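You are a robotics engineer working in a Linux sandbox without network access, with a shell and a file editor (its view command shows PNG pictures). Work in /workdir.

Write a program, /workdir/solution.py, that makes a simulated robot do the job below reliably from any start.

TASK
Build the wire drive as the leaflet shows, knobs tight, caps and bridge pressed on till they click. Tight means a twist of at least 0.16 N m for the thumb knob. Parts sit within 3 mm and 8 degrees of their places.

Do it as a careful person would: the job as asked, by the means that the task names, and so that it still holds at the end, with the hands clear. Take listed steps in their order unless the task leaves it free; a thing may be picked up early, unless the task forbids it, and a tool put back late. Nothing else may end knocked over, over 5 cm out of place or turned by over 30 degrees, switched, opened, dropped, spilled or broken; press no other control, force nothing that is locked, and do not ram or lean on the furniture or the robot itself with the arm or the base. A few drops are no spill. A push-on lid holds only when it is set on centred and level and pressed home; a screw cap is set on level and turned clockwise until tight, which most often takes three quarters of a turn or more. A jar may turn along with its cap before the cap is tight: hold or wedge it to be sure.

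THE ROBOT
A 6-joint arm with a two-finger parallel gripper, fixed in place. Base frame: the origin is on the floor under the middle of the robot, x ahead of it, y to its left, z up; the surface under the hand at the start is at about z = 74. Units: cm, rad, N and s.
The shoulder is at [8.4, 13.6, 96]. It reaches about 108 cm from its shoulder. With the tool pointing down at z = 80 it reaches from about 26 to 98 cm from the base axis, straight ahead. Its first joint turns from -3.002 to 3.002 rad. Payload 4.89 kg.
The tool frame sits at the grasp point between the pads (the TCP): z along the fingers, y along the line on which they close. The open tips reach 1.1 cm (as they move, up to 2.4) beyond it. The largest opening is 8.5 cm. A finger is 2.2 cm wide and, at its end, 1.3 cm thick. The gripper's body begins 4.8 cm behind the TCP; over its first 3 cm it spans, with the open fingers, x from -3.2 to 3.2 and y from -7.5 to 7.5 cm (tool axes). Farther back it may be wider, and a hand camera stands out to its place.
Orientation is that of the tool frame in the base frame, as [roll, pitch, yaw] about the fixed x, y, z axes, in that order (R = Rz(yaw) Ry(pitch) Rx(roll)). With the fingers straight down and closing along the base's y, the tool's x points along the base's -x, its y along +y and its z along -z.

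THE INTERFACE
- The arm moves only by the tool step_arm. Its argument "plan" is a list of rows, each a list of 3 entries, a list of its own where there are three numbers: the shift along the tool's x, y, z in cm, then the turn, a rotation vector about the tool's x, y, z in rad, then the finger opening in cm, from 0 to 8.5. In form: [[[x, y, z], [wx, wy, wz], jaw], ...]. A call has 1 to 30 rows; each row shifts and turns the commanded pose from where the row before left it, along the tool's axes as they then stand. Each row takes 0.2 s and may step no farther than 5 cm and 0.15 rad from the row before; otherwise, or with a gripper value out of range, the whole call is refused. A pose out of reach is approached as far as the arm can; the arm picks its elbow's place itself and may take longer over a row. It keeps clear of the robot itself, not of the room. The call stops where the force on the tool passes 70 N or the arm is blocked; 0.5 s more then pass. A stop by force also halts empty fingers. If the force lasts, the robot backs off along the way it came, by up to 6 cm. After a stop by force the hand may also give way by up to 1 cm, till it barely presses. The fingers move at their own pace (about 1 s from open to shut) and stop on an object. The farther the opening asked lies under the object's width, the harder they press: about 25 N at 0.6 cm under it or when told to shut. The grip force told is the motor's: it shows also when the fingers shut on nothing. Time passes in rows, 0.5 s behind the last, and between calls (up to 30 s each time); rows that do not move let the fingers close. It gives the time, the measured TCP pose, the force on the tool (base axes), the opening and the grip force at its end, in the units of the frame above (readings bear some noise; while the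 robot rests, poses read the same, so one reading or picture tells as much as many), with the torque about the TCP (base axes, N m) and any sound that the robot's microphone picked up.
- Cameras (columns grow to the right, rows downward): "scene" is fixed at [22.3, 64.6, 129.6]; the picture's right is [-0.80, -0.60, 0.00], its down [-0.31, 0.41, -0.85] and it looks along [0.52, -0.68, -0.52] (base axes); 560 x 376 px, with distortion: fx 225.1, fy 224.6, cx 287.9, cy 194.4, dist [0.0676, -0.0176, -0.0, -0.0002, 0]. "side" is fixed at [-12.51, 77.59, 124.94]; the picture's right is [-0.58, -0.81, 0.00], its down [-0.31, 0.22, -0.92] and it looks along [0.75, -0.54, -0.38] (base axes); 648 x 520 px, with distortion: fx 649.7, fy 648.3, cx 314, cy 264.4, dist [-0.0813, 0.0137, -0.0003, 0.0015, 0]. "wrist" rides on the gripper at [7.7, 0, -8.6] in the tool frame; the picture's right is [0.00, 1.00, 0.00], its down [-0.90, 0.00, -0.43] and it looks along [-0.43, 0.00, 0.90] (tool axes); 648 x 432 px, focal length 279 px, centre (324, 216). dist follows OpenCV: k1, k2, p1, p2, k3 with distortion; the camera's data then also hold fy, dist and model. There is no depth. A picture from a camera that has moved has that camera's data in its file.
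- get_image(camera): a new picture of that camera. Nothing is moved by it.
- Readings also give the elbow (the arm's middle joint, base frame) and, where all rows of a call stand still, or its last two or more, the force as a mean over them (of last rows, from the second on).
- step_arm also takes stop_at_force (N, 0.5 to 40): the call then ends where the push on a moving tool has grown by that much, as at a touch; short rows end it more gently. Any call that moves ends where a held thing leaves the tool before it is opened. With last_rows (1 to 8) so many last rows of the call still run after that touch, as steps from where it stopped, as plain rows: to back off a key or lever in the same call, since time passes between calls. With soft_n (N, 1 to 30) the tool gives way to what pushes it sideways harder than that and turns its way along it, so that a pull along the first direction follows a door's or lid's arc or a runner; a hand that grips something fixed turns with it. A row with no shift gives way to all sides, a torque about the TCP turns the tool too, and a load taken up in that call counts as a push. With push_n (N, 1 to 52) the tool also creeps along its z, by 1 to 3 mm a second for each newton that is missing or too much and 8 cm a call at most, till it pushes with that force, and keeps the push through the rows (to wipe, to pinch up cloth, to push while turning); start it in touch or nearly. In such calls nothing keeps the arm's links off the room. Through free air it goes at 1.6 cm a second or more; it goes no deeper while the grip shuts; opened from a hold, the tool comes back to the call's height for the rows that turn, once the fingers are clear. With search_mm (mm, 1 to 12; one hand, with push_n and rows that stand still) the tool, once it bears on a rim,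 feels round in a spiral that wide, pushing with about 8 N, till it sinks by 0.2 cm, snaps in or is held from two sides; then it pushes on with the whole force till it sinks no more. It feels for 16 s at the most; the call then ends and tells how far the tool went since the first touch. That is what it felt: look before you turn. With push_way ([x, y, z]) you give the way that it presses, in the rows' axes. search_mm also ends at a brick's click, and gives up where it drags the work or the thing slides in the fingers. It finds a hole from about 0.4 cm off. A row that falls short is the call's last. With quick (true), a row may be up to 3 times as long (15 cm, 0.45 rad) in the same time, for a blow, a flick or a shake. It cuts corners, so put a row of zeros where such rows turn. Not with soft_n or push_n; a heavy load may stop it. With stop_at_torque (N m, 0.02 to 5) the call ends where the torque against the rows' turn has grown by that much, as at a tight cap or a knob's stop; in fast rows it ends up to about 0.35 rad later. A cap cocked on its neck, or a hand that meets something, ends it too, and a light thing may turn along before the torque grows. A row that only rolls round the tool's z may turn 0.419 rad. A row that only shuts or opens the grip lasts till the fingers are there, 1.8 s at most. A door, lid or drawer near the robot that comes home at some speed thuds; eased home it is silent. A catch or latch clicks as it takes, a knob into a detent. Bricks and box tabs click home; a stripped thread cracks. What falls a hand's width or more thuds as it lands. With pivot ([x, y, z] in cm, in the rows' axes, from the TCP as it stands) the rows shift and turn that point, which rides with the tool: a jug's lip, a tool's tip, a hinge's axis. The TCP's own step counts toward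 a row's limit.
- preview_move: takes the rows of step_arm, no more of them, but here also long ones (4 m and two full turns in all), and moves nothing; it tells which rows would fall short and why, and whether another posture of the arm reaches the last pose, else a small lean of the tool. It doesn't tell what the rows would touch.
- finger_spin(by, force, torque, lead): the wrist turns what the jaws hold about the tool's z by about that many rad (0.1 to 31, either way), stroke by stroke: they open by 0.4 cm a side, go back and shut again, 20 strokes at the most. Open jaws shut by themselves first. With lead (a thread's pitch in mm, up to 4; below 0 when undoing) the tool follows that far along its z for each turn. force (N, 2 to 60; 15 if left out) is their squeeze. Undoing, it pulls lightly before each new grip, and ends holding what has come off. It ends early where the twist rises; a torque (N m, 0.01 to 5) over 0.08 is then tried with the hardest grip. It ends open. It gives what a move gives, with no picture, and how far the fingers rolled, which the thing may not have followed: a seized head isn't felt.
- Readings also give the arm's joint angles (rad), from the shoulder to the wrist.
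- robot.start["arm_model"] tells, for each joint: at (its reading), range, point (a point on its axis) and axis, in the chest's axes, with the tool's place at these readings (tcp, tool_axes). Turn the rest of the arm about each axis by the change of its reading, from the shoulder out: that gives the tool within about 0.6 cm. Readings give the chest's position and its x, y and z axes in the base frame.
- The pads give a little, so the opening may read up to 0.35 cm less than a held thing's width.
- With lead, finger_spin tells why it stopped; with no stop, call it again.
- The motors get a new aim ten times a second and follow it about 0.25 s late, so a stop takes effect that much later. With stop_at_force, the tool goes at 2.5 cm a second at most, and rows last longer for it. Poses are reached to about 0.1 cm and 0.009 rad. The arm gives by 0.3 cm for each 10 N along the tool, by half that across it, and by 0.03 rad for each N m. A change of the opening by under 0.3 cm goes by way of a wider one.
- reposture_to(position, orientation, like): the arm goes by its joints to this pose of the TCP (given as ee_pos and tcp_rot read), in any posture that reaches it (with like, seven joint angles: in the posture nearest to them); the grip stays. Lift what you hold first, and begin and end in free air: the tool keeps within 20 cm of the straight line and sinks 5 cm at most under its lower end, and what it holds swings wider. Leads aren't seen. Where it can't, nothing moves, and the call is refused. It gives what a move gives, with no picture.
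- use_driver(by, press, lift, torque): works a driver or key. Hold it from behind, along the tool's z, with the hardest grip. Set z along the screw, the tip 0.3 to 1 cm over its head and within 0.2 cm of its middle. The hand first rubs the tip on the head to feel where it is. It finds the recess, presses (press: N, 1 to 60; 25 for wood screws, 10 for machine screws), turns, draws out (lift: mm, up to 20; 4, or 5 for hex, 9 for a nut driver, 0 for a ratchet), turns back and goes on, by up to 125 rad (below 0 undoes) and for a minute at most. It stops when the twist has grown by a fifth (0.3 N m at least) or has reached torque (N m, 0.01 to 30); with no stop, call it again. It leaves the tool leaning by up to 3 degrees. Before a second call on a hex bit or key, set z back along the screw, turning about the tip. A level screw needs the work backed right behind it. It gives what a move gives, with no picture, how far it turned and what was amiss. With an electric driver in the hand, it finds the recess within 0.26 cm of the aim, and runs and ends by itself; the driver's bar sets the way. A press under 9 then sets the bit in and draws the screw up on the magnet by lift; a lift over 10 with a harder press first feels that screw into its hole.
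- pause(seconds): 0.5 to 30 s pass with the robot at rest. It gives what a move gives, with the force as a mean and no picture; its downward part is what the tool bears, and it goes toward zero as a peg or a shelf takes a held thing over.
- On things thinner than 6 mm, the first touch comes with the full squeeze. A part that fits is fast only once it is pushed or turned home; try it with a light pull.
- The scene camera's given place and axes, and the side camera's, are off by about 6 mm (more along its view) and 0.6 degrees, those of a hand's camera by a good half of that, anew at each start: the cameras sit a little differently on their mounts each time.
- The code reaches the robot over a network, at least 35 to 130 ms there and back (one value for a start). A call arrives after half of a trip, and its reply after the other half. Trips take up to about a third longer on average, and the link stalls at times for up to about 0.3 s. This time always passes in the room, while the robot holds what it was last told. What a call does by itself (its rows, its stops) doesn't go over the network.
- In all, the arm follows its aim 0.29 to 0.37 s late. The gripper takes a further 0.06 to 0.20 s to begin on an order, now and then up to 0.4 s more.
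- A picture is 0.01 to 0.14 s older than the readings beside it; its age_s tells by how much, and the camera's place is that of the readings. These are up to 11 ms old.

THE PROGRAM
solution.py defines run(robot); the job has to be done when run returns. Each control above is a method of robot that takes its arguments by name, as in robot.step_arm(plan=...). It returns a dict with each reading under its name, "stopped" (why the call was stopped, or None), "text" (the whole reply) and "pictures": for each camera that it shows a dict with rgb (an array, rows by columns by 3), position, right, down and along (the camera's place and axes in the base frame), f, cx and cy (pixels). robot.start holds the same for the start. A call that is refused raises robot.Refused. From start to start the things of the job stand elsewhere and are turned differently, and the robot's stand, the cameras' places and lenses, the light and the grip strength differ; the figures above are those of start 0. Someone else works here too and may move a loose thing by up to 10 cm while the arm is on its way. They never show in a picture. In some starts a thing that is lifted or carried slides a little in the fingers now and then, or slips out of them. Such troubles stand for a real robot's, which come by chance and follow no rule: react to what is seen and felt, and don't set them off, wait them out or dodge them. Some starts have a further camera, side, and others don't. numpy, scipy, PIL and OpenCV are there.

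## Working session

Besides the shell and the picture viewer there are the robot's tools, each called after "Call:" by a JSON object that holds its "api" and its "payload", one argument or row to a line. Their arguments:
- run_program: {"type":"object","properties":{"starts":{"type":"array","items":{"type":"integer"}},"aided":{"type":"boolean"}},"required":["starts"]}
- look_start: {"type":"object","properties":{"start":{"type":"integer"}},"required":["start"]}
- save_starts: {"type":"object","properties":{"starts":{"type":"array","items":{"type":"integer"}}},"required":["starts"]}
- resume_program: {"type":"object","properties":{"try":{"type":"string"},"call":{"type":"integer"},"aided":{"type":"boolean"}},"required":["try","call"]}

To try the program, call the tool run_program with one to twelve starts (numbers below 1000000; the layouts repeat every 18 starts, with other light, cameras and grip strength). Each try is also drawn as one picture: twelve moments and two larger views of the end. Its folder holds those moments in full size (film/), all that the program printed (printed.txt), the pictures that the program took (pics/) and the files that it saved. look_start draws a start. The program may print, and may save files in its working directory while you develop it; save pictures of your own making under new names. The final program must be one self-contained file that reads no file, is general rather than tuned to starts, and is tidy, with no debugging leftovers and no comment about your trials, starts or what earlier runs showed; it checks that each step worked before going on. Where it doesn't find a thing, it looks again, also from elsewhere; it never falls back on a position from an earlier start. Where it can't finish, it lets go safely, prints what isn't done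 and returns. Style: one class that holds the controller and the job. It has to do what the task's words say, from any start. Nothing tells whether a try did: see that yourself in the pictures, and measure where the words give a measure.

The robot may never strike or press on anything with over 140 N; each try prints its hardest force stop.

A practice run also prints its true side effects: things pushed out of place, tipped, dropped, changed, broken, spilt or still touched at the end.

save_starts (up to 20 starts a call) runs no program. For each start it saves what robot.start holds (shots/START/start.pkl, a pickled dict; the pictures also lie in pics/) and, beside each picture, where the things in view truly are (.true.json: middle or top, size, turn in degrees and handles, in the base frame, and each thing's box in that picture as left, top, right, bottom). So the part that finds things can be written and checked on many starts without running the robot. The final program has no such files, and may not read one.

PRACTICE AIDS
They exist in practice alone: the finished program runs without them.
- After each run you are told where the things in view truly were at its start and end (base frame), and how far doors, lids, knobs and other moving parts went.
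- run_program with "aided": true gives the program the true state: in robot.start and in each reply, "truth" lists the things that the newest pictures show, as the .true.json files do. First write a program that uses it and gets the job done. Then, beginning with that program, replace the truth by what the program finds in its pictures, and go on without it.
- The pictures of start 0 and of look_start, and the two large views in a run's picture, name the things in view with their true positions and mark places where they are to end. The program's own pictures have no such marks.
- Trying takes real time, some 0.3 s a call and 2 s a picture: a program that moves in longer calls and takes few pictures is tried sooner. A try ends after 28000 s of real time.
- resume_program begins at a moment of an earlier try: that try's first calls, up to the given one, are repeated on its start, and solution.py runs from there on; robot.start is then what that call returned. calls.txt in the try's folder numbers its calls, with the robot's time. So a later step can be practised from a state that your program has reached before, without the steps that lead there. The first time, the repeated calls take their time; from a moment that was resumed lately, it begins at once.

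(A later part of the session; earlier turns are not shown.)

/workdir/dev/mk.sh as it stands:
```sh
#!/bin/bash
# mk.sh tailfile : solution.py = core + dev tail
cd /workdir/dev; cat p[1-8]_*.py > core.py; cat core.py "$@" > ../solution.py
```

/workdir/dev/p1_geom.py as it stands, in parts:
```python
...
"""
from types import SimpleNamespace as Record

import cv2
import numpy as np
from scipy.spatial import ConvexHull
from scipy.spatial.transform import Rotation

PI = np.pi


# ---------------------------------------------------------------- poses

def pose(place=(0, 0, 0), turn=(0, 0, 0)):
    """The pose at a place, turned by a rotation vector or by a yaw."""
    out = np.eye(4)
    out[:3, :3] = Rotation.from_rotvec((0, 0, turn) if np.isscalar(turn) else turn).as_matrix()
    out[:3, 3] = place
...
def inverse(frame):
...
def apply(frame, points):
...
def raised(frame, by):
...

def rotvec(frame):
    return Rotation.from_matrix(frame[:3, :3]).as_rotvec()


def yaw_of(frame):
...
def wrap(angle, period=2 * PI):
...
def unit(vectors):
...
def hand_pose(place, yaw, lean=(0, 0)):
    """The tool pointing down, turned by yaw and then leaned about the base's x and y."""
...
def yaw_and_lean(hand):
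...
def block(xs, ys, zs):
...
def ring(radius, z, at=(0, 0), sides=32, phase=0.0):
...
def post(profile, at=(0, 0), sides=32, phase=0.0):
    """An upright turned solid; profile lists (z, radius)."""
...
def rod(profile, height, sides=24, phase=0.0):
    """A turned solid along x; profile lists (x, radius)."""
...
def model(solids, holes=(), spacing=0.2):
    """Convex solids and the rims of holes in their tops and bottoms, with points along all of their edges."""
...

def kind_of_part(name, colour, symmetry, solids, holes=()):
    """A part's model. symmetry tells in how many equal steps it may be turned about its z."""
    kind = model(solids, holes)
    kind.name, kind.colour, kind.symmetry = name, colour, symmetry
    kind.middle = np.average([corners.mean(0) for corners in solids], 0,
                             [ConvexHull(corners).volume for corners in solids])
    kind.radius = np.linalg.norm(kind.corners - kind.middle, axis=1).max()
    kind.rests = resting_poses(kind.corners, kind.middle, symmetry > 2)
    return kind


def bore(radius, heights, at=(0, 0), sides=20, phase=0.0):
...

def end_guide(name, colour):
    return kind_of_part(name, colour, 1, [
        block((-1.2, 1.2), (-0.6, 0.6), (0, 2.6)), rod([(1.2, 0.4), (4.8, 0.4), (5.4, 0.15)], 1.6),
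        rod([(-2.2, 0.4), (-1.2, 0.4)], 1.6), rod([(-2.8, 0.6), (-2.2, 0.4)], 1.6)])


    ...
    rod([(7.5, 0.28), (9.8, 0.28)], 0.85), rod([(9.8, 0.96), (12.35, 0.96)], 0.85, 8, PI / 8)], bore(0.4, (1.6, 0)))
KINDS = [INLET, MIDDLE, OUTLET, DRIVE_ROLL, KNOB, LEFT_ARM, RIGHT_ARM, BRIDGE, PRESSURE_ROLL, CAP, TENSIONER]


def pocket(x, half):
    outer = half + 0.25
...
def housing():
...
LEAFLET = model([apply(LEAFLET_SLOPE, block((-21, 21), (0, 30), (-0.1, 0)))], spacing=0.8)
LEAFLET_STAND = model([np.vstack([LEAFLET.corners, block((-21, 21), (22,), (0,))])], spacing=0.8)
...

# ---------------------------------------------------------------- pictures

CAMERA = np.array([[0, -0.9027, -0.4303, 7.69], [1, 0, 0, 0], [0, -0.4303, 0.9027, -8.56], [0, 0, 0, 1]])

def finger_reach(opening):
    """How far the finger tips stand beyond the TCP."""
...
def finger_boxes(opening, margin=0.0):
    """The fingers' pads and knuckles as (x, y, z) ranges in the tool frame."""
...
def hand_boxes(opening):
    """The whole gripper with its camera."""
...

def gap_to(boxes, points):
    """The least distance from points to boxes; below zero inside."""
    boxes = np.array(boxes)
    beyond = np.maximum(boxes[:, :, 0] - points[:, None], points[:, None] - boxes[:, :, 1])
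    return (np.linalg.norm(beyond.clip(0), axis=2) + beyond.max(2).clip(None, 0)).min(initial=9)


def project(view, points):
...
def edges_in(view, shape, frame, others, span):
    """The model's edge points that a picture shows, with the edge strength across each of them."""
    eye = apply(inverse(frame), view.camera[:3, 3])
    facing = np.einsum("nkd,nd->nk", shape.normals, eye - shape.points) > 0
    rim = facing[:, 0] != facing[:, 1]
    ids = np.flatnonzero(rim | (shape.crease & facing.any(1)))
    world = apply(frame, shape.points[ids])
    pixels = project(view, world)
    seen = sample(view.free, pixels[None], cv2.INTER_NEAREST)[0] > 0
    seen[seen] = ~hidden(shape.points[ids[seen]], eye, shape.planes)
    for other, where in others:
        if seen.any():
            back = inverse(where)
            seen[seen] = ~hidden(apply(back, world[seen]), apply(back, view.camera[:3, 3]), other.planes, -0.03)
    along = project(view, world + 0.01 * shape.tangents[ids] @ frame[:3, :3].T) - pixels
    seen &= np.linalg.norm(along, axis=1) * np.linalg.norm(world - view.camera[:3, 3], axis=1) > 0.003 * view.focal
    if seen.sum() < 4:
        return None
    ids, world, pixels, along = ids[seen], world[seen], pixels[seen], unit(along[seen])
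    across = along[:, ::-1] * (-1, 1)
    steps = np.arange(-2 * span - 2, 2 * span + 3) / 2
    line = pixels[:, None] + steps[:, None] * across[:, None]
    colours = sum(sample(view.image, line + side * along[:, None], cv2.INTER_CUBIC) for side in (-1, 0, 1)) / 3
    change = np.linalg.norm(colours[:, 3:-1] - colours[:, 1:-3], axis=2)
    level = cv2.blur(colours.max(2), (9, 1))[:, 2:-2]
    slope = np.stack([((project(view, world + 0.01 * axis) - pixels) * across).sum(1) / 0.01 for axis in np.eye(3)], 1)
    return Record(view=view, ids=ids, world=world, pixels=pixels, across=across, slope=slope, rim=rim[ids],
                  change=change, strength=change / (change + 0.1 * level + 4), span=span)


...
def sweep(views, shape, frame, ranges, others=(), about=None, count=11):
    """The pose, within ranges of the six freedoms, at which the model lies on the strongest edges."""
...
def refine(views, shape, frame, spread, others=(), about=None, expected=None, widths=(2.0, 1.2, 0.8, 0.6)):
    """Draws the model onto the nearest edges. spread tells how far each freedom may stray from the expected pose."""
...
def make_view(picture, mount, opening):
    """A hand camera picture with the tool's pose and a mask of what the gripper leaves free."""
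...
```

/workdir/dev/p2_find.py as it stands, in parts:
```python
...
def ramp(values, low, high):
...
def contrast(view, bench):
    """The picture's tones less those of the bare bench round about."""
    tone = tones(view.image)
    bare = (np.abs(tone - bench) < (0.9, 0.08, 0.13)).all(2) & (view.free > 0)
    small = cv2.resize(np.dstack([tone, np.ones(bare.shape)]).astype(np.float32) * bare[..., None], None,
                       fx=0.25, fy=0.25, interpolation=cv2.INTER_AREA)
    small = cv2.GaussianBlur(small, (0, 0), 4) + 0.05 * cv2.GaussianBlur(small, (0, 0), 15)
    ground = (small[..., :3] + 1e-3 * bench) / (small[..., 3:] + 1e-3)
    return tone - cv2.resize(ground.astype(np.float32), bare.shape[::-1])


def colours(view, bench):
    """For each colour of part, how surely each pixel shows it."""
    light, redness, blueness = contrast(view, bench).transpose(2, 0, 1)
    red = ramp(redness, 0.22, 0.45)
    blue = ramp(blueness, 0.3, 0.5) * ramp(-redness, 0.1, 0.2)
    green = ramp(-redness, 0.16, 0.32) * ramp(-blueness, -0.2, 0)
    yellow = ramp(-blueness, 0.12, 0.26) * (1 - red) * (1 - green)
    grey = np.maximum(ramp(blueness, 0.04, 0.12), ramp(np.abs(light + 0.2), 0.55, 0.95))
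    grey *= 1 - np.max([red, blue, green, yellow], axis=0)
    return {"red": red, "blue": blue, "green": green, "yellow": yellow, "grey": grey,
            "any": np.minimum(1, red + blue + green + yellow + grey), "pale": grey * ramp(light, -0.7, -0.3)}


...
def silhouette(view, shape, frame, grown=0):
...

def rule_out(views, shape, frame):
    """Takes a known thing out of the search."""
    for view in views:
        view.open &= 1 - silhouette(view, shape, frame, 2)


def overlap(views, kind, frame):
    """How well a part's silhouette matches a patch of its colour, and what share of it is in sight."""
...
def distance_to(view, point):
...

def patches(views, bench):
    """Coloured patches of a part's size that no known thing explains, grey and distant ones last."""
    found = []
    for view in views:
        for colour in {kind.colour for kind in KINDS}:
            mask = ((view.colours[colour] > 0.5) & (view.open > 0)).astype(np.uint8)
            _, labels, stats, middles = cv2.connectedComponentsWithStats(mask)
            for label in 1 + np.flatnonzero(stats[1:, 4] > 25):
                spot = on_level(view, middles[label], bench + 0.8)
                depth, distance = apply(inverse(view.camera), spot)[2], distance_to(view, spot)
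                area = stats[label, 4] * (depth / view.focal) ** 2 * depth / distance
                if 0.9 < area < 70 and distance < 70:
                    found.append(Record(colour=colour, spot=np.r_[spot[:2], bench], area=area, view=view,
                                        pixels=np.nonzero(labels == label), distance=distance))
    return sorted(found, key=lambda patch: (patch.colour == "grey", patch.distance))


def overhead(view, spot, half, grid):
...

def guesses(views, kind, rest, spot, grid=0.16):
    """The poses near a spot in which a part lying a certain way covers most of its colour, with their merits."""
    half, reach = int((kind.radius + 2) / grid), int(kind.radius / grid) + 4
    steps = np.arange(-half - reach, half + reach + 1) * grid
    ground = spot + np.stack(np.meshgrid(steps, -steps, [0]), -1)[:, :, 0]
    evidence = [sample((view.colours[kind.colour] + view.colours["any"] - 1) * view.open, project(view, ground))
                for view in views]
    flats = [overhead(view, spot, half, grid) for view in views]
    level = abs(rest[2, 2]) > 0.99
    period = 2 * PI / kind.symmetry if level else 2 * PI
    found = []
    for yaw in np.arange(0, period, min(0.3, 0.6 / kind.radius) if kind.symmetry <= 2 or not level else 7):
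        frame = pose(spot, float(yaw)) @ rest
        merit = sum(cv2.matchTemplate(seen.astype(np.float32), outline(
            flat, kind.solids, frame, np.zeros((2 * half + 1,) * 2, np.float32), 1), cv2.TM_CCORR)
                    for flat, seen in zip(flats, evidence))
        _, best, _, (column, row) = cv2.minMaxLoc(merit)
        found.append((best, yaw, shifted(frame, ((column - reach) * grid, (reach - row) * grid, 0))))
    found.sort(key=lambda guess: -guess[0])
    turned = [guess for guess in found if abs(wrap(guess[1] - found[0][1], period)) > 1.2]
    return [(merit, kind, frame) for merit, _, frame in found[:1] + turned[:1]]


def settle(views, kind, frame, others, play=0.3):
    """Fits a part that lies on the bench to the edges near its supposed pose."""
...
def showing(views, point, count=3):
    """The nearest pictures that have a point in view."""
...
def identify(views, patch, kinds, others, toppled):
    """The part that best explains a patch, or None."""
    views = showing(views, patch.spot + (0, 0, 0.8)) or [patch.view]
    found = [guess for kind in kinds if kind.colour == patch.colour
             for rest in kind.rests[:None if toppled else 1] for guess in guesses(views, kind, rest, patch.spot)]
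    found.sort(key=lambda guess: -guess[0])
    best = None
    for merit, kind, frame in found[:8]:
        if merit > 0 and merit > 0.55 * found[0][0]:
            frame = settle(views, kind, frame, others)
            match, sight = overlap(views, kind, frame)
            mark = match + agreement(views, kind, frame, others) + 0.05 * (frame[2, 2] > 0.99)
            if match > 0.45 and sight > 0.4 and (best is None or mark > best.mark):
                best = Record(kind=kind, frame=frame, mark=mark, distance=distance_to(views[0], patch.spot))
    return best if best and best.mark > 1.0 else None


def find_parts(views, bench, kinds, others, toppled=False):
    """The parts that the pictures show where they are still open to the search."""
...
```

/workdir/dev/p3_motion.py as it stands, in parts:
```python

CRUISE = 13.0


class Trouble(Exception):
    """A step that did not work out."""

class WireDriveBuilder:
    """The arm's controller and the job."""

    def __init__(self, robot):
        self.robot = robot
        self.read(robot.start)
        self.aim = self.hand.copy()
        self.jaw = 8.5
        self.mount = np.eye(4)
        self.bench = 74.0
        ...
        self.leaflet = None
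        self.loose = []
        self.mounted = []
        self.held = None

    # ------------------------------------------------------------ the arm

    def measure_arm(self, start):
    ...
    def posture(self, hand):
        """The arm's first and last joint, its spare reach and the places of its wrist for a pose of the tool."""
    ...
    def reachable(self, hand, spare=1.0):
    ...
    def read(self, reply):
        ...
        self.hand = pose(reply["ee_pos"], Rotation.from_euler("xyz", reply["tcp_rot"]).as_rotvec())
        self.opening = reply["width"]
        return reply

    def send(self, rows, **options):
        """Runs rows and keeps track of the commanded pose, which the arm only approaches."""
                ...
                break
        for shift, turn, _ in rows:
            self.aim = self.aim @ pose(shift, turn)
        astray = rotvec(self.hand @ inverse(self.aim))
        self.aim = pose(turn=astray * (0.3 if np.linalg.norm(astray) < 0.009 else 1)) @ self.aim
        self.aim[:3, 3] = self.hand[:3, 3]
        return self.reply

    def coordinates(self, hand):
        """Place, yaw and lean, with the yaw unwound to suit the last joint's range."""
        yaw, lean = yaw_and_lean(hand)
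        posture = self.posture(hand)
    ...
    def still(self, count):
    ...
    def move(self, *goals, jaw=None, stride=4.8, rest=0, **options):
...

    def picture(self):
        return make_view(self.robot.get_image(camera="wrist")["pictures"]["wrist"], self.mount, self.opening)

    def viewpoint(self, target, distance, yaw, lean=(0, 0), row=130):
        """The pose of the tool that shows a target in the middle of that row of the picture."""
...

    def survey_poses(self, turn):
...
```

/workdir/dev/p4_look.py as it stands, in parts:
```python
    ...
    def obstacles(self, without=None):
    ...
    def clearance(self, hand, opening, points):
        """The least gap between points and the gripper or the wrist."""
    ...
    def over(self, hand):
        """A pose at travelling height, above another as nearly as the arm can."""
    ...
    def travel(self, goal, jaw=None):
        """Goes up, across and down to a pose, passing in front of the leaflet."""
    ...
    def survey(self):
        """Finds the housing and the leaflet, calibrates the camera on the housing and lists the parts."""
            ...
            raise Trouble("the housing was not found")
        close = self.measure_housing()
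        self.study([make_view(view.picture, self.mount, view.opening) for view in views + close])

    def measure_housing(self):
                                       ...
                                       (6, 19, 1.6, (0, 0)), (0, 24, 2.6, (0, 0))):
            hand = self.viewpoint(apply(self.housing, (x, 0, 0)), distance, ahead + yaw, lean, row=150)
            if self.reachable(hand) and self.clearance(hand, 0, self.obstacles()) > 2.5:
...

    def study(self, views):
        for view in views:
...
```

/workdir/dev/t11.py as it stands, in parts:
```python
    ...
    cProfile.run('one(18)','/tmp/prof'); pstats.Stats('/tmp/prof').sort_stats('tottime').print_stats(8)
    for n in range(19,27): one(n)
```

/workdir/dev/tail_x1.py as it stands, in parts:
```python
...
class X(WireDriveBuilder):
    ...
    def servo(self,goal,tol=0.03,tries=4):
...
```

```bash
cd /workdir/dev; python3 - <<'EOF'
s=open('p1_geom.py').read()
s=s.replace('''    for other, where in others:
        if seen.any():
            back = inverse(where)
''','''    for other, where in others:
        around = project(view, apply(where, other.corners))
        if seen.any() and (around.min(0) < pixels.max(0)).all() and (around.max(0) > pixels.min(0)).all():
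            back = inverse(where)
''')
s=s.replace('''def kind_of_part(name, colour, symmetry, solids, holes=()):
    """A part's model. symmetry tells in how many equal steps it may be turned about its z."""
    kind = model(solids, holes)
    kind.name, kind.colour, kind.symmetry = name, colour, symmetry
''','''def pinch(point, width, axis=None):
    """Where a part can be held: across an axis, or from all round its z."""
    axes = ring(1, 0, sides=24) if axis is None else np.outer((1, -1), np.eye(3)["xyz".index(axis)])
    return [Record(point=np.array(point, float), width=width, axis=across, flat=axis is not None) for across in axes]


def kind_of_part(name, colour, symmetry, solids, holes, pinches):
    """A part's model. symmetry tells in how many equal steps it may be turned about its z."""
    kind = model(solids, holes)
    kind.name, kind.colour, kind.symmetry, kind.pinches = name, colour, symmetry, pinches
''')
a=s.index('def end_guide('); b=s.index('KINDS = [')
s=s[:a]+'''def guide(name, colour, symmetry, half, tubes):
    return kind_of_part(name, colour, symmetry,
                        [block((-half, half), (-0.6, 0.6), (0, 2.6))] + [rod(tube, 1.6) for tube in tubes], [],
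                        pinch((0, 0, 1.6), 1.2, "y") + pinch((0, 0, 1.3), 2.6, "z")
                        + pinch((0, 0, 2.5), 2 * half, "x") + pinch((0, 0, 0.5), 2 * half, "x"))


def roll(name, symmetry, radius, holes):
    return kind_of_part(name, "grey", symmetry, [post([(0, radius), (1.2, radius)], sides=48)], holes,
                        pinch((0, 0, 0.6), 2 * radius))


def red_arm(name, side):
    def prong(inner, outer):
        return np.vstack([block((inner, outer), (0.05, 1.03), (2.23, 3.0)),
                          block((outer, (inner + outer) / 2), (0.05, 1.03), (3.38,))])

    solids = [block((-1.09, 8.49), (-1.69, 1.09), (0, 0.96)),
              post([(0.96, 0.47), (3.03, 0.47), (3.18, 0.32)], (3.2, -0.72), 20),
              block((6.36, 8.24), (0.05, 1.03), (0.96, 2.23)), prong(6.93, 6.36), prong(7.67, 8.24)]
    return kind_of_part(name, "red", 1, [corners * (side, 1, 1) for corners in solids], bore(0.44, (0.96, 0)),
                        pinch((side * 3.2, -0.72, 2.1), 0.98) + pinch((side * 4.2, -0.3, 0.5), 2.8, "y")
                        + pinch((side * 7.3, 0.54, 2.1), 1.9, "x") + pinch((side * 1.4, -0.3, 0.5), 1.0, "z"))


ROUND = 36
END_TUBES = [(1.2, 0.4), (4.8, 0.4), (5.4, 0.15)], [(-2.2, 0.4), (-1.2, 0.4)], [(-2.8, 0.6), (-2.2, 0.4)]
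INLET = guide("inlet guide", "blue", 1, 1.2, END_TUBES)
OUTLET = guide("outlet guide", "yellow", 1, 1.2, END_TUBES)
MIDDLE = guide("middle guide", "grey", 2, 0.8,
               [[(side * 0.8, 0.4), (side * 2.6, 0.4), (side * 3.2, 0.15)] for side in (-1, 1)])
DRIVE_ROLL = roll("drive roll", 6, 1.97, bore(0.83, (1.2, 0), sides=6, phase=PI / 6))
PRESSURE_ROLL = roll("pressure roll", ROUND, 1.98, bore(0.52, (1.2, 0)))
KNOB = kind_of_part("thumb knob", "grey", ROUND, [post([(0, 1.05), (1.0, 1.05)]), post([(1.0, 1.23), (2.04, 1.23)])],
                    bore(0.4, (0,)), pinch((0, 0, 1.5), 2.48))
LEFT_ARM = red_arm("left red arm", -1)
RIGHT_ARM = red_arm("right red arm", 1)
BRIDGE = kind_of_part("green bridge", "green", 2, [block((-2.09, 2.09), (-0.79, 0.79), (0, 1.66))],
                      bore(0.44, (0,), (-1.3, 0)) + bore(0.44, (0,), (1.3, 0)),
                      pinch((0, 0, 0.85), 4.2, "x") + pinch((0, 0, 0.85), 1.6, "y") + pinch((0, 0, 0.85), 1.7, "z"))
CAP = kind_of_part("yellow cap", "yellow", ROUND, [post([(0, 0.94), (1.15, 0.94), (1.29, 0.8)])], bore(0.52, (0,)),
                   pinch((0, 0, 0.65), 1.88))
TENSIONER = kind_of_part(
    "tensioner", "grey", 1,
    [post([(0, 0.8), (1.6, 0.8)]), rod([(0.75, 0.28), (7.35, 0.28)], 0.85), rod([(7.35, 0.7), (7.5, 0.7)], 0.85),
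     rod([(7.5, 0.28), (9.8, 0.28)], 0.85), rod([(9.8, 0.96), (12.35, 0.96)], 0.85, 8, PI / 8)], bore(0.4, (1.6, 0)),
    pinch((0, 0, 0.8), 1.62) + pinch((0, 0, 0.8), 1.6, "z") + pinch((11, 0, 0.85), 1.8, "y")
    + pinch((11, 0, 0.85), 1.8, "z"))
'''+s[b:]
s=s.replace('''

# ---------------------------------------------------------------- pictures''','''

def seats():
    """Where the parts go, in the leaflet's order.

    entry is how high a part stands when it meets its pin or pocket, and depth how high when the hand has done
    lowering it. It is held at a point with the finger tips at that point's height, closing at a turn from its y.
    """
    def seat(kind, place, yaw, entry, point, turn, depth=0.0):
        width = min(kind.pinches, key=lambda pinch: np.hypot(*(pinch.point - point)[:2])).width
        tool = np.add(point, (0, 0, finger_reach(width)))
        return Record(kind=kind, place=pose(place, float(yaw)), entry=entry, depth=depth, width=width, frame=None,
                      grips=[hand_pose(tool, turn + flip) for flip in (0, PI)])

    sides = (-1, 1)
    return [seat(INLET, (-11.22, 0, 0), 0, 0.42, (0, 0, 1.0), 0),
            seat(MIDDLE, (0, 0, 0), 0, 0.42, (0, 0, 1.0), 0),
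            seat(OUTLET, (11.22, 0, 0), PI, 0.42, (0, 0, 1.0), 0),
            *(seat(DRIVE_ROLL, (side * 4.5, -2.11, 1.0), 0, 2.0, (0, 0, 0.35), 0) for side in sides),
            *(seat(KNOB, (side * 4.5, -2.11, 2.2), 0, 0.8, (0, 0, 0.5), PI / 2, 0.6) for side in sides),
            *(seat(kind, (side * 1.3, 2.73, 0), 0, 3.0, (side * 3.2, -0.72, 1.35), PI / 2)
              for side, kind in zip(sides, (LEFT_ARM, RIGHT_ARM))),
            seat(BRIDGE, (0, 2.73, 1.8), 0, 1.2, (0, 0, 0.4), PI / 2),
            *(seat(PRESSURE_ROLL, (side * 4.5, 2.01, 1.0), 0, 2.2, (0, 0, 0.35), -side * 0.75, 1.1) for side in sides),
            *(seat(CAP, (side * 4.5, 2.01, 2.25), 0, 0.95, (0, 0, 0.4), -side * 0.7) for side in sides),
            *(seat(TENSIONER, (side * 8.6, -3.27, 1.7), PI / 2, 1.9, (0, 0, 0.4), 0) for side in sides)]


# ---------------------------------------------------------------- pictures''')
open('p1_geom.py','w').write(s)

s=open('p2_find.py').read()
s=s.replace('''    return tone - cv2.resize(ground.astype(np.float32), bare.shape[::-1])
''','''    ground = cv2.resize(ground.astype(np.float32), bare.shape[::-1])
    return tone - ground, tone[..., 0] > bench[0] - 1
''')
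s=s.replace('''    """The picture's tones less those of the bare bench round about."""''','''    """The picture's tones less those of the bare bench round about, and where it is light enough for the bench."""''')
s=s.replace('''    light, redness, blueness = contrast(view, bench).transpose(2, 0, 1)
''','''    tone, lit = contrast(view, bench)
    light, redness, blueness = tone.transpose(2, 0, 1)
''')
s=s.replace('''    return {"red": red, "blue": blue, "green": green, "yellow": yellow, "grey": grey,
            "any": np.minimum(1, red + blue + green + yellow + grey), "pale": grey * ramp(light, -0.7, -0.3)}''','''    some = np.minimum(1, red + blue + green + yellow + grey)
    return {"red": red, "blue": blue, "green": green, "yellow": yellow, "grey": grey, "any": some,
            "pale": grey * ramp(light, -0.7, -0.3), "bare": (1 - some) * lit}''')
s=s.replace('''def rule_out(views, shape, frame):
    """Takes a known thing out of the search."""
    for view in views:
        view.open &= 1 - silhouette(view, shape, frame, 2)''','''def rule_out(views, shape, frame):
    """Takes a known thing out of the search."""
    for view in views:
        if apply(inverse(view.camera) @ frame, shape.corners)[:, 2].max() > 3:
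            view.open &= 1 - silhouette(view, shape, frame, 5 if shape is LEAFLET_STAND else 2)''')
s=s.replace('''                if 0.9 < area < 70 and distance < 70:
                    found.append(Record(colour=colour, spot=np.r_[spot[:2], bench], area=area, view=view,
                                        pixels=np.nonzero(labels == label), distance=distance))''','''                if 0.9 < area < 70 and distance < 70:
                    patch = (labels == label).astype(np.uint8)
                    around = (cv2.dilate(patch, np.ones((int(3 * view.focal / distance),) * 2)) - patch) * view.open > 0
                    if around.any() and view.colours["bare"][around].mean() > 0.55:
                        found.append(Record(colour=colour, spot=np.r_[spot[:2], bench], area=area, view=view,
                                            pixels=np.nonzero(patch), distance=distance))''')
s=s.replace("return best if best and best.mark > 1.0 else None","return best if best and best.mark > 1.25 else None")
s=s.replace("def guesses(views, kind, rest, spot, grid=0.16):","def guesses(views, kind, rest, spot):")
s=s.replace("    half, reach = int(","    grid = 0.2 if kind.radius > 3 else 0.12\n    half, reach = int(")
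open('p2_find.py','w').write(s)

s=open('p3_motion.py').read()
s=s.replace('''class WireDriveBuilder:''','''class Dropped(Trouble):
    """The held part left the fingers."""


class WireDriveBuilder:''')
s=s.replace('''        self.loose = []
''','''        self.seats = seats()
        self.ground = None
        self.loose = []
''')
s=s.replace('''        self.opening = reply["width"]
        return reply''','''        self.opening = reply["width"]
        self.clicked |= "snap" in reply["text"]
        return reply''')
s=s.replace('''        self.read(robot.start)
''','''        self.clicked = False
        self.read(robot.start)
''')
s=s.replace('''        self.aim[:3, 3] = self.hand[:3, 3]
        return self.reply
''','''        self.aim[:3, 3] = self.hand[:3, 3]
        if self.held and (self.opening < self.held.width - 0.45 or "left the tool" in (self.reply["stopped"] or "")):
            name, self.held = self.held.kind.name, None
            raise Dropped(f"the {name} slipped out of the fingers")
        return self.reply
''')
s=s.replace('''        for shift, turn, _ in rows:
            self.aim = self.aim @ pose(shift, turn)
''','''        for shift, turn, _ in rows:
            self.aim = self.aim @ pose(shift, turn)
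''')
s=s.replace('''    def picture(self):''','''    def servo(self, goal, tolerance, tries=5):
        """Corrects the pose until it is within a tolerance sideways."""
        for _ in range(tries):
            off = inverse(goal) @ self.hand
            if np.hypot(*off[:2, 3]) < tolerance and abs(off[2, 3]) < 0.12 and np.linalg.norm(rotvec(off)) < 0.007:
                break
            self.move(goal)

    def picture(self):''')
s=s.replace("    def viewpoint(self, target, distance, yaw, lean=(0, 0), row=130):","    def viewpoint(self, target, distance, yaw, lean=(0, 0), row=150):")
open('p3_motion.py','w').write(s)

s=open('p4_look.py').read()
s=s.replace(", lean, row=150)",", lean)")
s=s.replace('''        close = self.measure_housing()
        self.study([make_view(view.picture, self.mount, view.opening) for view in views + close])
''','''        views += self.measure_housing()
        views = [make_view(view.picture, self.mount, view.opening) for view in views]
        if self.leaflet is not None:
            self.leaflet = refine(views, LEAFLET, self.leaflet, (1, 1, 0, 0, 0, 0.1), widths=(3, 2, 1.2, 0.8))
        for seat in self.seats:
            seat.frame = self.housing @ seat.place
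        self.study(views)
        self.ground = ConvexHull(self.obstacles()[:, :2]).equations
''')
a=s.index('    def study(')
s=s[:a]+'''    def study(self, views, toppled=False):
        """Brings the list of loose parts up to date with new pictures."""
        fixtures = self.fixtures()
        for view in views:
            view.colours, view.open = colours(view, self.tone), view.free.copy()
        for shape, frame in fixtures:
            rule_out(views, shape, frame)
        doubtful = []
        for part in self.loose:
            near = showing(views, middle_of(part))
            match, sight = overlap(near, part.kind, part.frame)
            closer = near and distance_to(near[0], middle_of(part)) < min(CLOSE, 0.75 * part.distance)
            if sight > 0.7 and (match < 0.65 or closer):
                doubtful.append((part, match))
            else:
                rule_out(views, part.kind, part.frame)
        kinds = [kind for kind in KINDS if any(seat.kind is kind for seat in self.open_seats())]
        found = find_parts(views, self.bench, kinds, fixtures, toppled)
        for part, match in doubtful:
            if match < 0.4 or any(np.linalg.norm(middle_of(new) - middle_of(part)) < 2.5 for new in found):
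                self.forget(part)
        self.loose += found

    def forget(self, part):
        self.loose = [other for other in self.loose if other is not part]

    def open_seats(self):
        return [seat for seat in self.seats if all(seat is not done for done in self.mounted)]

    def look_at(self, spot, distance, bearings):
        """Pictures of a spot from those bearings that the arm can take, counted from its own."""
        views, out = [], unit((spot - self.arm.base)[:2])
        points = self.obstacles()
        for bearing in np.arctan2(out[1], out[0]) + np.array(bearings):
            hands = (self.viewpoint(spot, distance + back, bearing, lean * out[::-1] * (1, -1))
                     for lean in (0, 0.25, 0.5, -0.3) for back in (0, 6))
            hand = next((hand for hand in hands if self.reachable(hand) and self.clearance(hand, 0, points) > 2), None)
            if hand is not None:
                self.travel(hand, jaw=0)
                views.append(self.picture())
        return views

    def search(self, kind):
        """Looks for a part near where one was lost, then all over the bench from ever new places."""
        if self.lost_at is not None:
            spot, self.lost_at = np.r_[self.lost_at[:2], self.bench], None
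            for distance, bearings in ((24, (-0.9, 0.9)), (38, (-1.6, 0, 1.6))):
                self.study(self.look_at(spot, distance, bearings), toppled=True)
                if any(part.kind is kind for part in self.loose):
                    return
        for turn in (0.1, -0.15):
            self.travel(raised(self.survey_poses(turn)[-1], 0), jaw=0)
            views = []
            for hand in self.survey_poses(turn)[::-1]:
                self.move(hand, rest=1)
                views.append(self.picture())
            self.study(views, toppled=True)
            if any(part.kind is kind for part in self.loose):
                return
        raise Trouble(f"no {kind.name} was found")
'''
open('p4_look.py','w').write(s)
s=open('p3_motion.py').read()
s=s.replace("CRUISE = 13.0\n","CRUISE = 13.0\nCLOSE = 28.0\nSTAND_OFF = 6.0\n").replace("        self.held = None\n\n    # ---","        self.held = None\n        self.lost_at = None\n\n    # ---")
s=s.replace("            name, self.held = self.held.kind.name, None\n","            name, self.held, self.lost_at = self.held.kind.name, None, self.hand[:3, 3]\n")
open('p3_motion.py','w').write(s)
s=open('p2_find.py').read()
s=s.replace('''def patches(''','''def middle_of(part):
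    return apply(part.frame, part.kind.middle)


def patches(''')
open('p2_find.py','w').write(s)
EOF
cat > p5_pick.py <<'EOF'

    # ------------------------------------------------------------ picking up

    def room_for(self, hand, width, points):
        """The widest opening with which the hand can come to a pose, and a mark for how much room it has."""
        if not (self.reachable(hand) and self.reachable(backed(hand, STAND_OFF), 0.5)):
            return None
        for margin in (1.4, 1.0, 0.7):
            gap = self.clearance(hand, width + margin, points)
            if gap > 0.3:
                return Record(opening=width + margin, mark=margin + min(gap, 1.0))
        return None

    def plan_mounting_grip(self, part, seat):
        """The best way to take an upright part so that it can go straight to its seat, or None."""
        if part.frame[2, 2] < 0.99:
            return None
        points, plans = self.obstacles(part), []
        for grip in seat.grips:
            if not self.reachable(seat.frame @ grip):
                continue
            for turn in np.arange(part.kind.symmetry) * 2 * PI / part.kind.symmetry:
                frame = part.frame @ pose(turn=turn)
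                plan = self.room_for(frame @ grip, seat.width, points)
                if plan:
                    rolls = [self.posture(hand).roll for hand in (self.aim, frame @ grip, seat.frame @ grip)]
                    plan.mark -= 0.1 * abs(rolls[1] - rolls[0]) + 0.05 * abs(rolls[2] - rolls[1])
                    plan.mark -= max(0, np.abs(rolls[1:]).max() - 2.3)
                    plan.turn, plan.grip, plan.width = pose(turn=turn), grip, seat.width
                    plan.flat = part.kind in FLAT_SIDED
                    plans.append(plan)
        return max(plans, key=lambda plan: plan.mark, default=None)

    def other_grips(self, part):
        """All poses of the hand, upright or leaning, in which it can close on a part as it lies."""
        own = apply(part.frame, part.kind.points)
        for pinch in part.kind.pinches:
            across, point = part.frame[:3, :3] @ pinch.axis, apply(part.frame, pinch.point)
            if abs(across[2]) > 0.12:
                continue
            across, reach = unit(across * (1, 1, 0)), finger_reach(pinch.width)
            for lean in (0, 0.2, -0.2, 0.35, -0.35, 0.5, -0.5, 0.65, -0.65, 0.8, -0.8):
                for depth in (0.7, 0.4, 0.15):
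                    hand = hand_pose(point, np.arctan2(-across[0], across[1]), lean * across[:2])
                    hand = backed(hand, reach - depth)
                    hand = raised(hand, max(0, self.bench + 0.3 - lowest(hand, pinch.width)))
                    inside = apply(inverse(hand), point)
                    if inside[2] < reach - 0.05 and abs(inside[0]) < 0.9 and gap_to(
                            finger_boxes(pinch.width + 0.3), apply(inverse(hand), own)) > 0.08:
                        yield Record(hand=hand, pinch=pinch, lean=lean, depth=reach - inside[2])
                        break

    def plan_shifting_grip(self, part):
        """The best way to take a part that is too far, too hemmed in or toppled, to set it down better."""
        points, plans = self.obstacles(part), []
        for grip in self.other_grips(part):
            plan = self.room_for(grip.hand, grip.pinch.width, points)
            if plan:
                plan.turn, plan.grip = np.eye(4), inverse(part.frame) @ grip.hand
                plan.width, plan.flat, plan.rest = grip.pinch.width, grip.pinch.flat, part.kind.rests[0]
                lever = np.linalg.norm(np.cross(middle_of(part) - grip.hand[:3, 3], grip.hand[:3, 1])[2])
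                plan.mark += grip.depth - 1.5 * abs(grip.lean) - 0.05 * lever
                plan.mark -= 0.1 * abs(self.posture(grip.hand).roll)
                plans.append(plan)
        return max(plans, key=lambda plan: plan.mark, default=None)

    def choose(self, seat):
        """A loose part for a seat and a plan for taking it."""
        parts = [part for part in self.loose if part.kind is seat.kind]
        if not parts:
            self.search(seat.kind)
            return self.choose(seat)
        parts.sort(key=lambda part: np.linalg.norm(middle_of(part) - self.aim[:3, 3]))
        for part in parts:
            plan = self.plan_mounting_grip(part, seat)
            if plan:
                plan.rest = None
                return part, plan
        for part in parts:
            plan = self.plan_shifting_grip(part)
            if plan:
                return part, plan
        raise Trouble(f"the {seat.kind.name} lies where the fingers cannot take it")

    def fetch(self, seat):
        """Looks closely at a part for a seat and takes it, first shifting it to a better place if need be."""
        view = None
        for _ in range(12):
            part, plan = self.choose(seat)
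            hand = part.frame @ plan.turn @ plan.grip
            off = inverse(backed(hand, STAND_OFF)) @ self.hand
            if view is None or np.linalg.norm(off[:3, 3]) > 1.2 or np.linalg.norm(rotvec(off)) > 0.3:
                self.travel(backed(hand, STAND_OFF), jaw=plan.opening)
                view = self.picture()
                self.look_over(part, view)
                continue
            self.grasp(part, plan)
            if plan.rest is None:
                return
            self.set_down(plan.rest)
            view = None
        raise Trouble(f"no good hold was found on the {seat.kind.name}")

    def look_over(self, part, view):
        """Measures a part from close by and notes what has changed round it."""
        self.lost_at = middle_of(part)
        if part.distance < CLOSE:
            frame = settle([view], part.kind, part.frame, self.fixtures(), 0.5)
            if agreement([view], part.kind, frame, self.fixtures()) > 0.6:
                part.frame = frame
            else:
                self.forget(part)
        self.study([view], toppled=part.frame[2, 2] < 0.99)

    def grasp(self, part, plan):
        frame = part.frame @ plan.turn
        hand = frame @ plan.grip
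        self.move(backed(hand, STAND_OFF - 1), jaw=plan.opening)
        self.move(hand, stride=0.5, stop_at_force=6)
        if (inverse(hand) @ self.hand)[2, 3] < -0.35:
            raise Trouble(f"the fingers met something on the way to the {part.kind.name}")
        self.servo(hand, 0.12, 2)
        self.move(jaw=plan.width - 1.0, rest=1)
        if abs(self.opening - plan.width) > 0.3 or self.reply["grip_force"] < 10:
            self.move(jaw=plan.opening, rest=1)
            raise Trouble(f"the fingers did not close on the {part.kind.name}")
        off = inverse(self.hand) @ hand
        within = pose((off[0, 3], 0, off[2, 3]), rotvec(off) * (0, 1, 0) if plan.flat else rotvec(off))
        self.forget(part)
        self.held = Record(kind=part.kind, frame=within @ inverse(plan.grip), width=self.opening, flat=plan.flat)
        self.move(raised(self.aim, 1.5), stride=1)

    def release(self, margin=0.6):
        """Opens a little and draws back along the fingers."""
        width, self.held = self.opening, None
        self.move(jaw=width + margin, rest=1)
        self.move(backed(self.aim, 3), stride=1)

    def free_place(self, rest):
        """A pose on the bench, well within reach and clear of everything, for the held part."""
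        kind, points, here = self.held.kind, self.obstacles(), self.hand[:3, 3]
        spots = block(np.arange(36, 100, 2.0), np.arange(-50, 80, 2.0), (self.bench,))
        spots = spots[(spots[:, :2] @ self.ground[:, :2].T + self.ground[:, 2]).max(1) < -2]
        reach = np.linalg.norm((spots - self.arm.base)[:, :2], axis=1)
        spots = spots[(reach > 45) & (reach < 88 - kind.radius)]
        room = KDTree(points[:, :2]).query(spots[:, :2])[0]
        cost = np.linalg.norm(spots - here, axis=1) - 12 * np.minimum(room, max(kind.radius + 2, 6.5))
        now = yaw_of(self.hand @ self.held.frame @ inverse(rest))
        for spot in spots[np.argsort(cost)][:150]:
            for turn in (0, 0.8, -0.8, 1.6, -1.6, 2.4, -2.4, PI):
                frame = pose(spot, now + turn) @ rest
                hand = frame @ inverse(self.held.frame)
                if self.reachable(hand, 3) and self.reachable(backed(hand, STAND_OFF), 3) \
                        and self.clearance(hand, self.opening + 1, points) > 1:
                    return frame
        raise Trouble(f"there is no free place for the {kind.name}")

    def set_down(self, rest):
        """Puts the held part on the bench, to be taken anew."""
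        kind, frame = self.held.kind, self.free_place(rest)
        hand = frame @ inverse(self.held.frame)
        spare = max(0, self.bench + 0.15 - lowest(hand, self.opening + 1))
        self.travel(raised(hand, spare + 2.5))
        self.move(raised(hand, spare - 0.1), stride=0.3, stop_at_force=3)
        self.loose.append(Record(kind=kind, frame=frame, distance=np.inf))
        self.release(1.0)
EOF
cat > p6_mount.py <<'EOF'

    # ------------------------------------------------------------ mounting

    def check_hold(self):
        """Measures how the part sits in the fingers; True unless it has slid too far to be mounted."""
        held, views = self.held, [self.picture()]
        about, supposed = backed(self.hand, 0.6 - finger_reach(self.opening)), self.hand @ held.frame
        yaws = 0 if held.flat or held.kind.symmetry == ROUND else 0.05
        frame = refine(views, held.kind, supposed, (0.02, 0.01, 0, 0, 0, yaws), about=about)
        slid = sweep(views, held.kind, supposed, (0.6, 0, 0.5, 0, 0.2, 0), about=about)
        slid = refine(views, held.kind, slid, (0.3, 0.01, 0.3, 0, 0.1, yaws), about=about)
        marks = [agreement(views, held.kind, fit) for fit in (frame, slid)]
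        if marks[1] > marks[0] + 0.1:
            frame = slid
        held.frame = inverse(self.hand) @ frame
        return max(marks) > 0.45

    def height(self, seat):
        """How high the held part stands over its seat."""
        return (inverse(seat.frame) @ self.hand @ self.held.frame)[2, 3]

    def lower(self, seat):
        """Lowers the held part onto its seat; True once it is down."""
        goal = seat.frame @ inverse(self.held.frame)
        self.servo(raised(goal, seat.entry + 0.25), 0.05)
        stop = seat.depth if seat.kind is PRESSURE_ROLL else seat.depth - 0.4
        for force in (8, 12):
            self.move(raised(self.aim, stop - self.height(seat)), stride=0.25, stop_at_force=force)
            if self.height(seat) < seat.depth + 0.17:
                return True
        return False

    def feel_in(self, seat):
        """Feels round for the way in from where the part stands; True once it is down."""
        self.send(self.still(3), push_n=8, search_mm=3)
        return self.height(seat) < seat.depth + 0.17

    def insert(self, seat):
        self.clicked = False
        self.travel(raised(seat.frame @ inverse(self.held.frame), seat.entry + 0.8))
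        for attempt in range(4):
            if not self.check_hold():
                break
            if self.lower(seat) or attempt and self.feel_in(seat):
                return
            if seat.kind in SNAPPING and self.height(seat) < seat.entry - 0.3:
                return
            self.move(raised(self.aim, seat.entry + 0.8 - self.height(seat)), stride=0.6, rest=1)
        raise Trouble(f"the {seat.kind.name} did not go onto its seat")

    def press_home(self, seat):
        for force in (10, 14, 18):
            if self.clicked:
                return
            self.send(self.still(5), push_n=force)
        if not self.clicked:
            raise Trouble(f"the {seat.kind.name} did not click")

    def screw_tight(self, seat):
        grip, self.held = inverse(self.held.frame), None
        for _ in range(4):
            self.read(self.robot.finger_spin(by=20, force=15, torque=KNOB_TWIST, lead=1))
            self.aim = self.hand.copy()
            self.jaw = self.opening
            if "twist" in (self.reply["stopped"] or ""):
                return
            place = apply(seat.frame, (0, 0, grip[2, 3] + 0.3))
            self.servo(hand_pose(place, yaw_and_lean(self.hand)[0]), 0.08)
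        raise Trouble("the thumb knob did not come tight")

    def seating(self, seat, views):
        """How far above and how far turned from its seat a part is seen, and how surely."""
        others = [thing for thing in self.fixtures()[3:] if thing[1] is not seat.frame]
        turns = 0.15 if seat.kind.radius > 4.5 else 0
        frame = sweep(views, seat.kind, raised(seat.frame, 0.6), (0, 0, 0.9, 0, 0, turns), others, seat.frame, 19)
        frame = refine(views, seat.kind, frame, (0.03, 0.03, 0.3, 0, 0, turns), others, seat.frame)
        off = inverse(seat.frame) @ frame
        return Record(height=off[2, 3], turn=yaw_of(off), mark=agreement(views, seat.kind, frame, others))

    def mount_part(self, seat):
        self.fetch(seat)
        self.insert(seat)
        if seat.kind is KNOB:
            self.screw_tight(seat)
            self.move(backed(self.aim, 3), stride=1)
        else:
            if seat.kind in SNAPPING:
                self.press_home(seat)
            self.release()
        self.move(backed(self.aim, 2.5), rest=1)
        self.seating(seat, [self.picture()])
        self.mounted.append(seat)

    def recover(self):
        if self.held:
            self.move(raised(self.aim, 4), stride=1)
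            self.set_down(self.held.kind.rests[0])
        else:
            self.move(backed(self.aim, 4), stride=1)

    def build(self):
        self.survey()
        for seat in self.seats:
            for attempt in range(5):
                try:
                    if attempt:
                        self.recover()
                    self.mount_part(seat)
                    break
                except Trouble as trouble:
                    print(trouble)
            else:
                return
        self.move(self.over(self.aim))
EOF
python3 - <<'EOF'
s=open('/workdir/dev/p1_geom.py').read()
s=s.replace("from scipy.spatial import ConvexHull","from scipy.spatial import ConvexHull, KDTree")
s=s.replace('''def rotvec(frame):''','''def backed(hand, by):
    return hand @ pose((0, 0, -by))


def rotvec(frame):''')
s=s.replace('''def gap_to(''','''def lowest(hand, opening):
    """The height of the gripper's lowest corner."""
    return apply(hand, np.vstack([block(*box) for box in hand_boxes(opening)]))[:, 2].min()


def gap_to(''')
s=s.replace("PRESSURE_ROLL, CAP, TENSIONER]\n","PRESSURE_ROLL, CAP, TENSIONER]\nFLAT_SIDED = [INLET, MIDDLE, OUTLET, BRIDGE]\nSNAPPING = [BRIDGE, CAP]\n")
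s=s.replace("from types import SimpleNamespace as Record\n\n","")
s=s.replace("PI = np.pi\n",'''PI = np.pi


class Record:
    """Named fields."""

    def __init__(self, **fields):
        vars(self).update(fields)
''')
open('/workdir/dev/p1_geom.py','w').write(s)
s=open('/workdir/dev/p3_motion.py').read()
s=s.replace("STAND_OFF = 6.0\n","STAND_OFF = 6.0\nKNOB_TWIST = 0.22\n")
open('/workdir/dev/p3_motion.py','w').write(s)
s=open('/workdir/dev/p4_look.py').read()
s=s.replace("if all(seat is not done for done in self.mounted)]","if seat not in self.mounted]").replace("raised(self.survey_poses(turn)[-1], 0)","self.survey_poses(turn)[-1]")
open('/workdir/dev/p4_look.py','w').write(s)
EOF
cat > tail_log.py <<'EOF'


# ======== development logging ========
import pickle, time, functools, traceback
np.set_printoptions(suppress=True, linewidth=250, precision=2)
LOG=open('log.txt','w'); DEPTH=[0]; B=[None]
def log(*a): print(' '*DEPTH[0]+' '.join(str(x) for x in a),file=LOG,flush=True)
def short(x):
    if isinstance(x,Record):
        if hasattr(x,'entry'): return f'<{x.kind.name} {x.place[0,3]:.1f}>'
        if hasattr(x,'kind'): return f'<{x.kind.name} {apply(x.frame,x.kind.middle).round(1)} up{x.frame[2,2]:.1f} m{getattr(x,"mark",0):.2f}>'
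        if hasattr(x,'name'): return x.name
        if hasattr(x,'picture'): return f'pic{x.picture.get("n")}'
        return '{'+' '.join(f'{k}={v:.2f}' for k,v in vars(x).items() if isinstance(v,float))+'}'
    if isinstance(x,(list,tuple)): return '['+' '.join(short(y) for y in x[:20])+']'
    if isinstance(x,np.ndarray): return str(x[:3,3].round(1) if x.ndim==2 else x.round(1))
    return f'{x:.2f}' if isinstance(x,float) else str(x)
class Link:
    def __init__(s,robot): s.r=robot; s.start=robot.start; s.n=0; s.truth=[]; s.Refused=robot.Refused
    def __getattr__(s,name):
        def call(**k):
            r=getattr(s.r,name)(**k); s.n+=1; b=B[0]
            if name=='get_image':
                s.truth=r.get('truth',[]); p=r['pictures'][k['camera']]; p['n']=s.n
                PICS[s.n]=dict(opening=b.opening,hand=b.hand,held=b.held and (b.held.kind.name,b.held.frame.copy()),truth=s.truth)
            elif r.get('stopped') or 'heard' in r or 'out of reach' in r['text'] or set(k)-{'plan','stop_at_force'}:
                h=''
                if b.held and getattr(b,'cur',None):
                    hand=pose(r["ee_pos"],Rotation.from_euler("xyz",r["tcp_rot"]).as_rotvec()); h=(inverse(b.cur.frame)@hand@b.held.frame)[:3,3]
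                st=(r.get('stopped') or '')
                st='touch' if 'changed by as much' in st else st[:110]
                log('.',s.n,name,{a:v for a,v in k.items() if a!='plan'},h,'F',r['ft_force'],'w',r['width'],st,[l[:150] for l in r['text'].split('\n') if l.split(':')[0] not in ('time','ee_pos','tcp_rot','ft_force','wrist_torque','width','grip_force','joint angles','elbow','chest position','chest axes','stops so far','stopped','mean force') and not l.startswith(('joints allow','stopped in'))] or '')
            return r
        return call
PICS={}
def truth_of(b,kind,near):
    T=[t for t in b.robot.truth if t['name']==kind.name]
    return min(T,key=lambda t:np.linalg.norm(np.array(t['centre'])-near)) if T else None
def truth_off(b,kind,frame,ref):
    c=apply(frame,(kind.corners.min(0)+kind.corners.max(0))/2); t=truth_of(b,kind,c)
    if not t: return ''
    a=np.degrees(wrap(np.radians(t['yaw']+90*(kind is TENSIONER))-yaw_of(frame),2*PI/kind.symmetry))
    return f"TRUE{ref[:3,:3].T@(np.array(t['centre'])-c)} yaw{a if kind.symmetry<ROUND else 0:.0f} tilt{t['tilt']}"
_agreement=agreement; MARKS=[]
def agreement(*a,**k):
    MARKS.append(_agreement(*a,**k)); return MARKS[-1]
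def wrapm(name):
    f=getattr(WireDriveBuilder,name)
    def g(b,*a,**k):
        if name=='mount_part': b.cur=a[0]; log('#',b.robot.n,short(a),'t',b.reply['time'],'cpu',round(time.process_time()))
        if name in('search','set_down','recover','right','retake'): log(name,short(a))
        before=list(b.loose); h0=b.held and b.held.frame.copy(); DEPTH[0]+=1
        try: r=f(b,*a,**k)
        except Trouble as e:
            if not hasattr(e,'told'): e.told=1; log('!!',b.robot.n,name,e,b.hand[:3,3])
            raise
        finally: DEPTH[0]-=1
        if name=='study':
            new=[p for p in b.loose if p not in before]; gone=[p for p in before if p not in b.loose]
            same=[(p,q) for p in new for q in gone if p.kind is q.kind and np.linalg.norm(middle_of(p)-middle_of(q))<0.4]
            new=[p for p in new if all(p is not x for x,_ in same)]; gone=[p for p in gone if all(p is not x for _,x in same)]
            if new or gone: log('study',short(a[0][:1]),'+',short(new) if len(new)<8 else f'{len(new)} minmark {min(p.mark for p in new):.2f}','-',short(gone))
        if name=='survey': log('housing',b.housing[:3,3],b.mount[:3,3]); pickle.dump(dict(housing=b.housing,leaflet=b.leaflet,mount=b.mount,tone=b.tone),open('cal.pkl','wb'))
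        if name=='grasp': log('grasp',short(a[0]),short(a[1]),'lean',np.linalg.norm(yaw_and_lean(b.hand)[1]).round(2),'w',b.opening,truth_off(b,a[0].kind,a[0].frame,b.hand))
        if name=='check_hold': log('hold',b.robot.n,r,np.array(MARKS[-2:]),(b.held.frame-h0)[:3,3],rotvec(b.held.frame@inverse(h0)),truth_off(b,b.held.kind,b.hand@b.held.frame,b.hand))
        if name in('lower','feel_in'): log(name,r,(inverse(a[0].frame)@b.hand@b.held.frame)[:3,3])
        if name=='seating': log('seating',short(a),short(r),truth_off(b,a[0].kind,a[0].frame,b.housing))
        return r
    setattr(WireDriveBuilder,name,g)
for n in 'mount_part search set_down recover study survey grasp check_hold lower feel_in seating fetch insert press_home screw_tight right retake'.split():
    if hasattr(WireDriveBuilder,n): wrapm(n)
def run(robot):
    b=WireDriveBuilder(Link(robot)); B[0]=b
    try: b.build()
    except Exception: log(traceback.format_exc()); raise
    finally:
        log('END',len(b.mounted),'t',b.reply['time'],'cpu',round(time.process_time())); pickle.dump(PICS,open('pics.pkl','wb'))
EOF
./mk.sh tail_log.py; sed -i 's/    cProfile.run.*//; s/range(19,27)/(18,20,23,26)/' t11.py; python3 t11.py | cut -c1-300
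```

```text
18 12 16 [1.52 1.57 1.61] []
20 16 16 [1.56 1.56 1.59] []
23 15 16 [1.48 1.54 1.54] ['EXTRA yellow cap [69. 30.] m1.75']
26 13 16 [1.58 1.63 1.64] []
```

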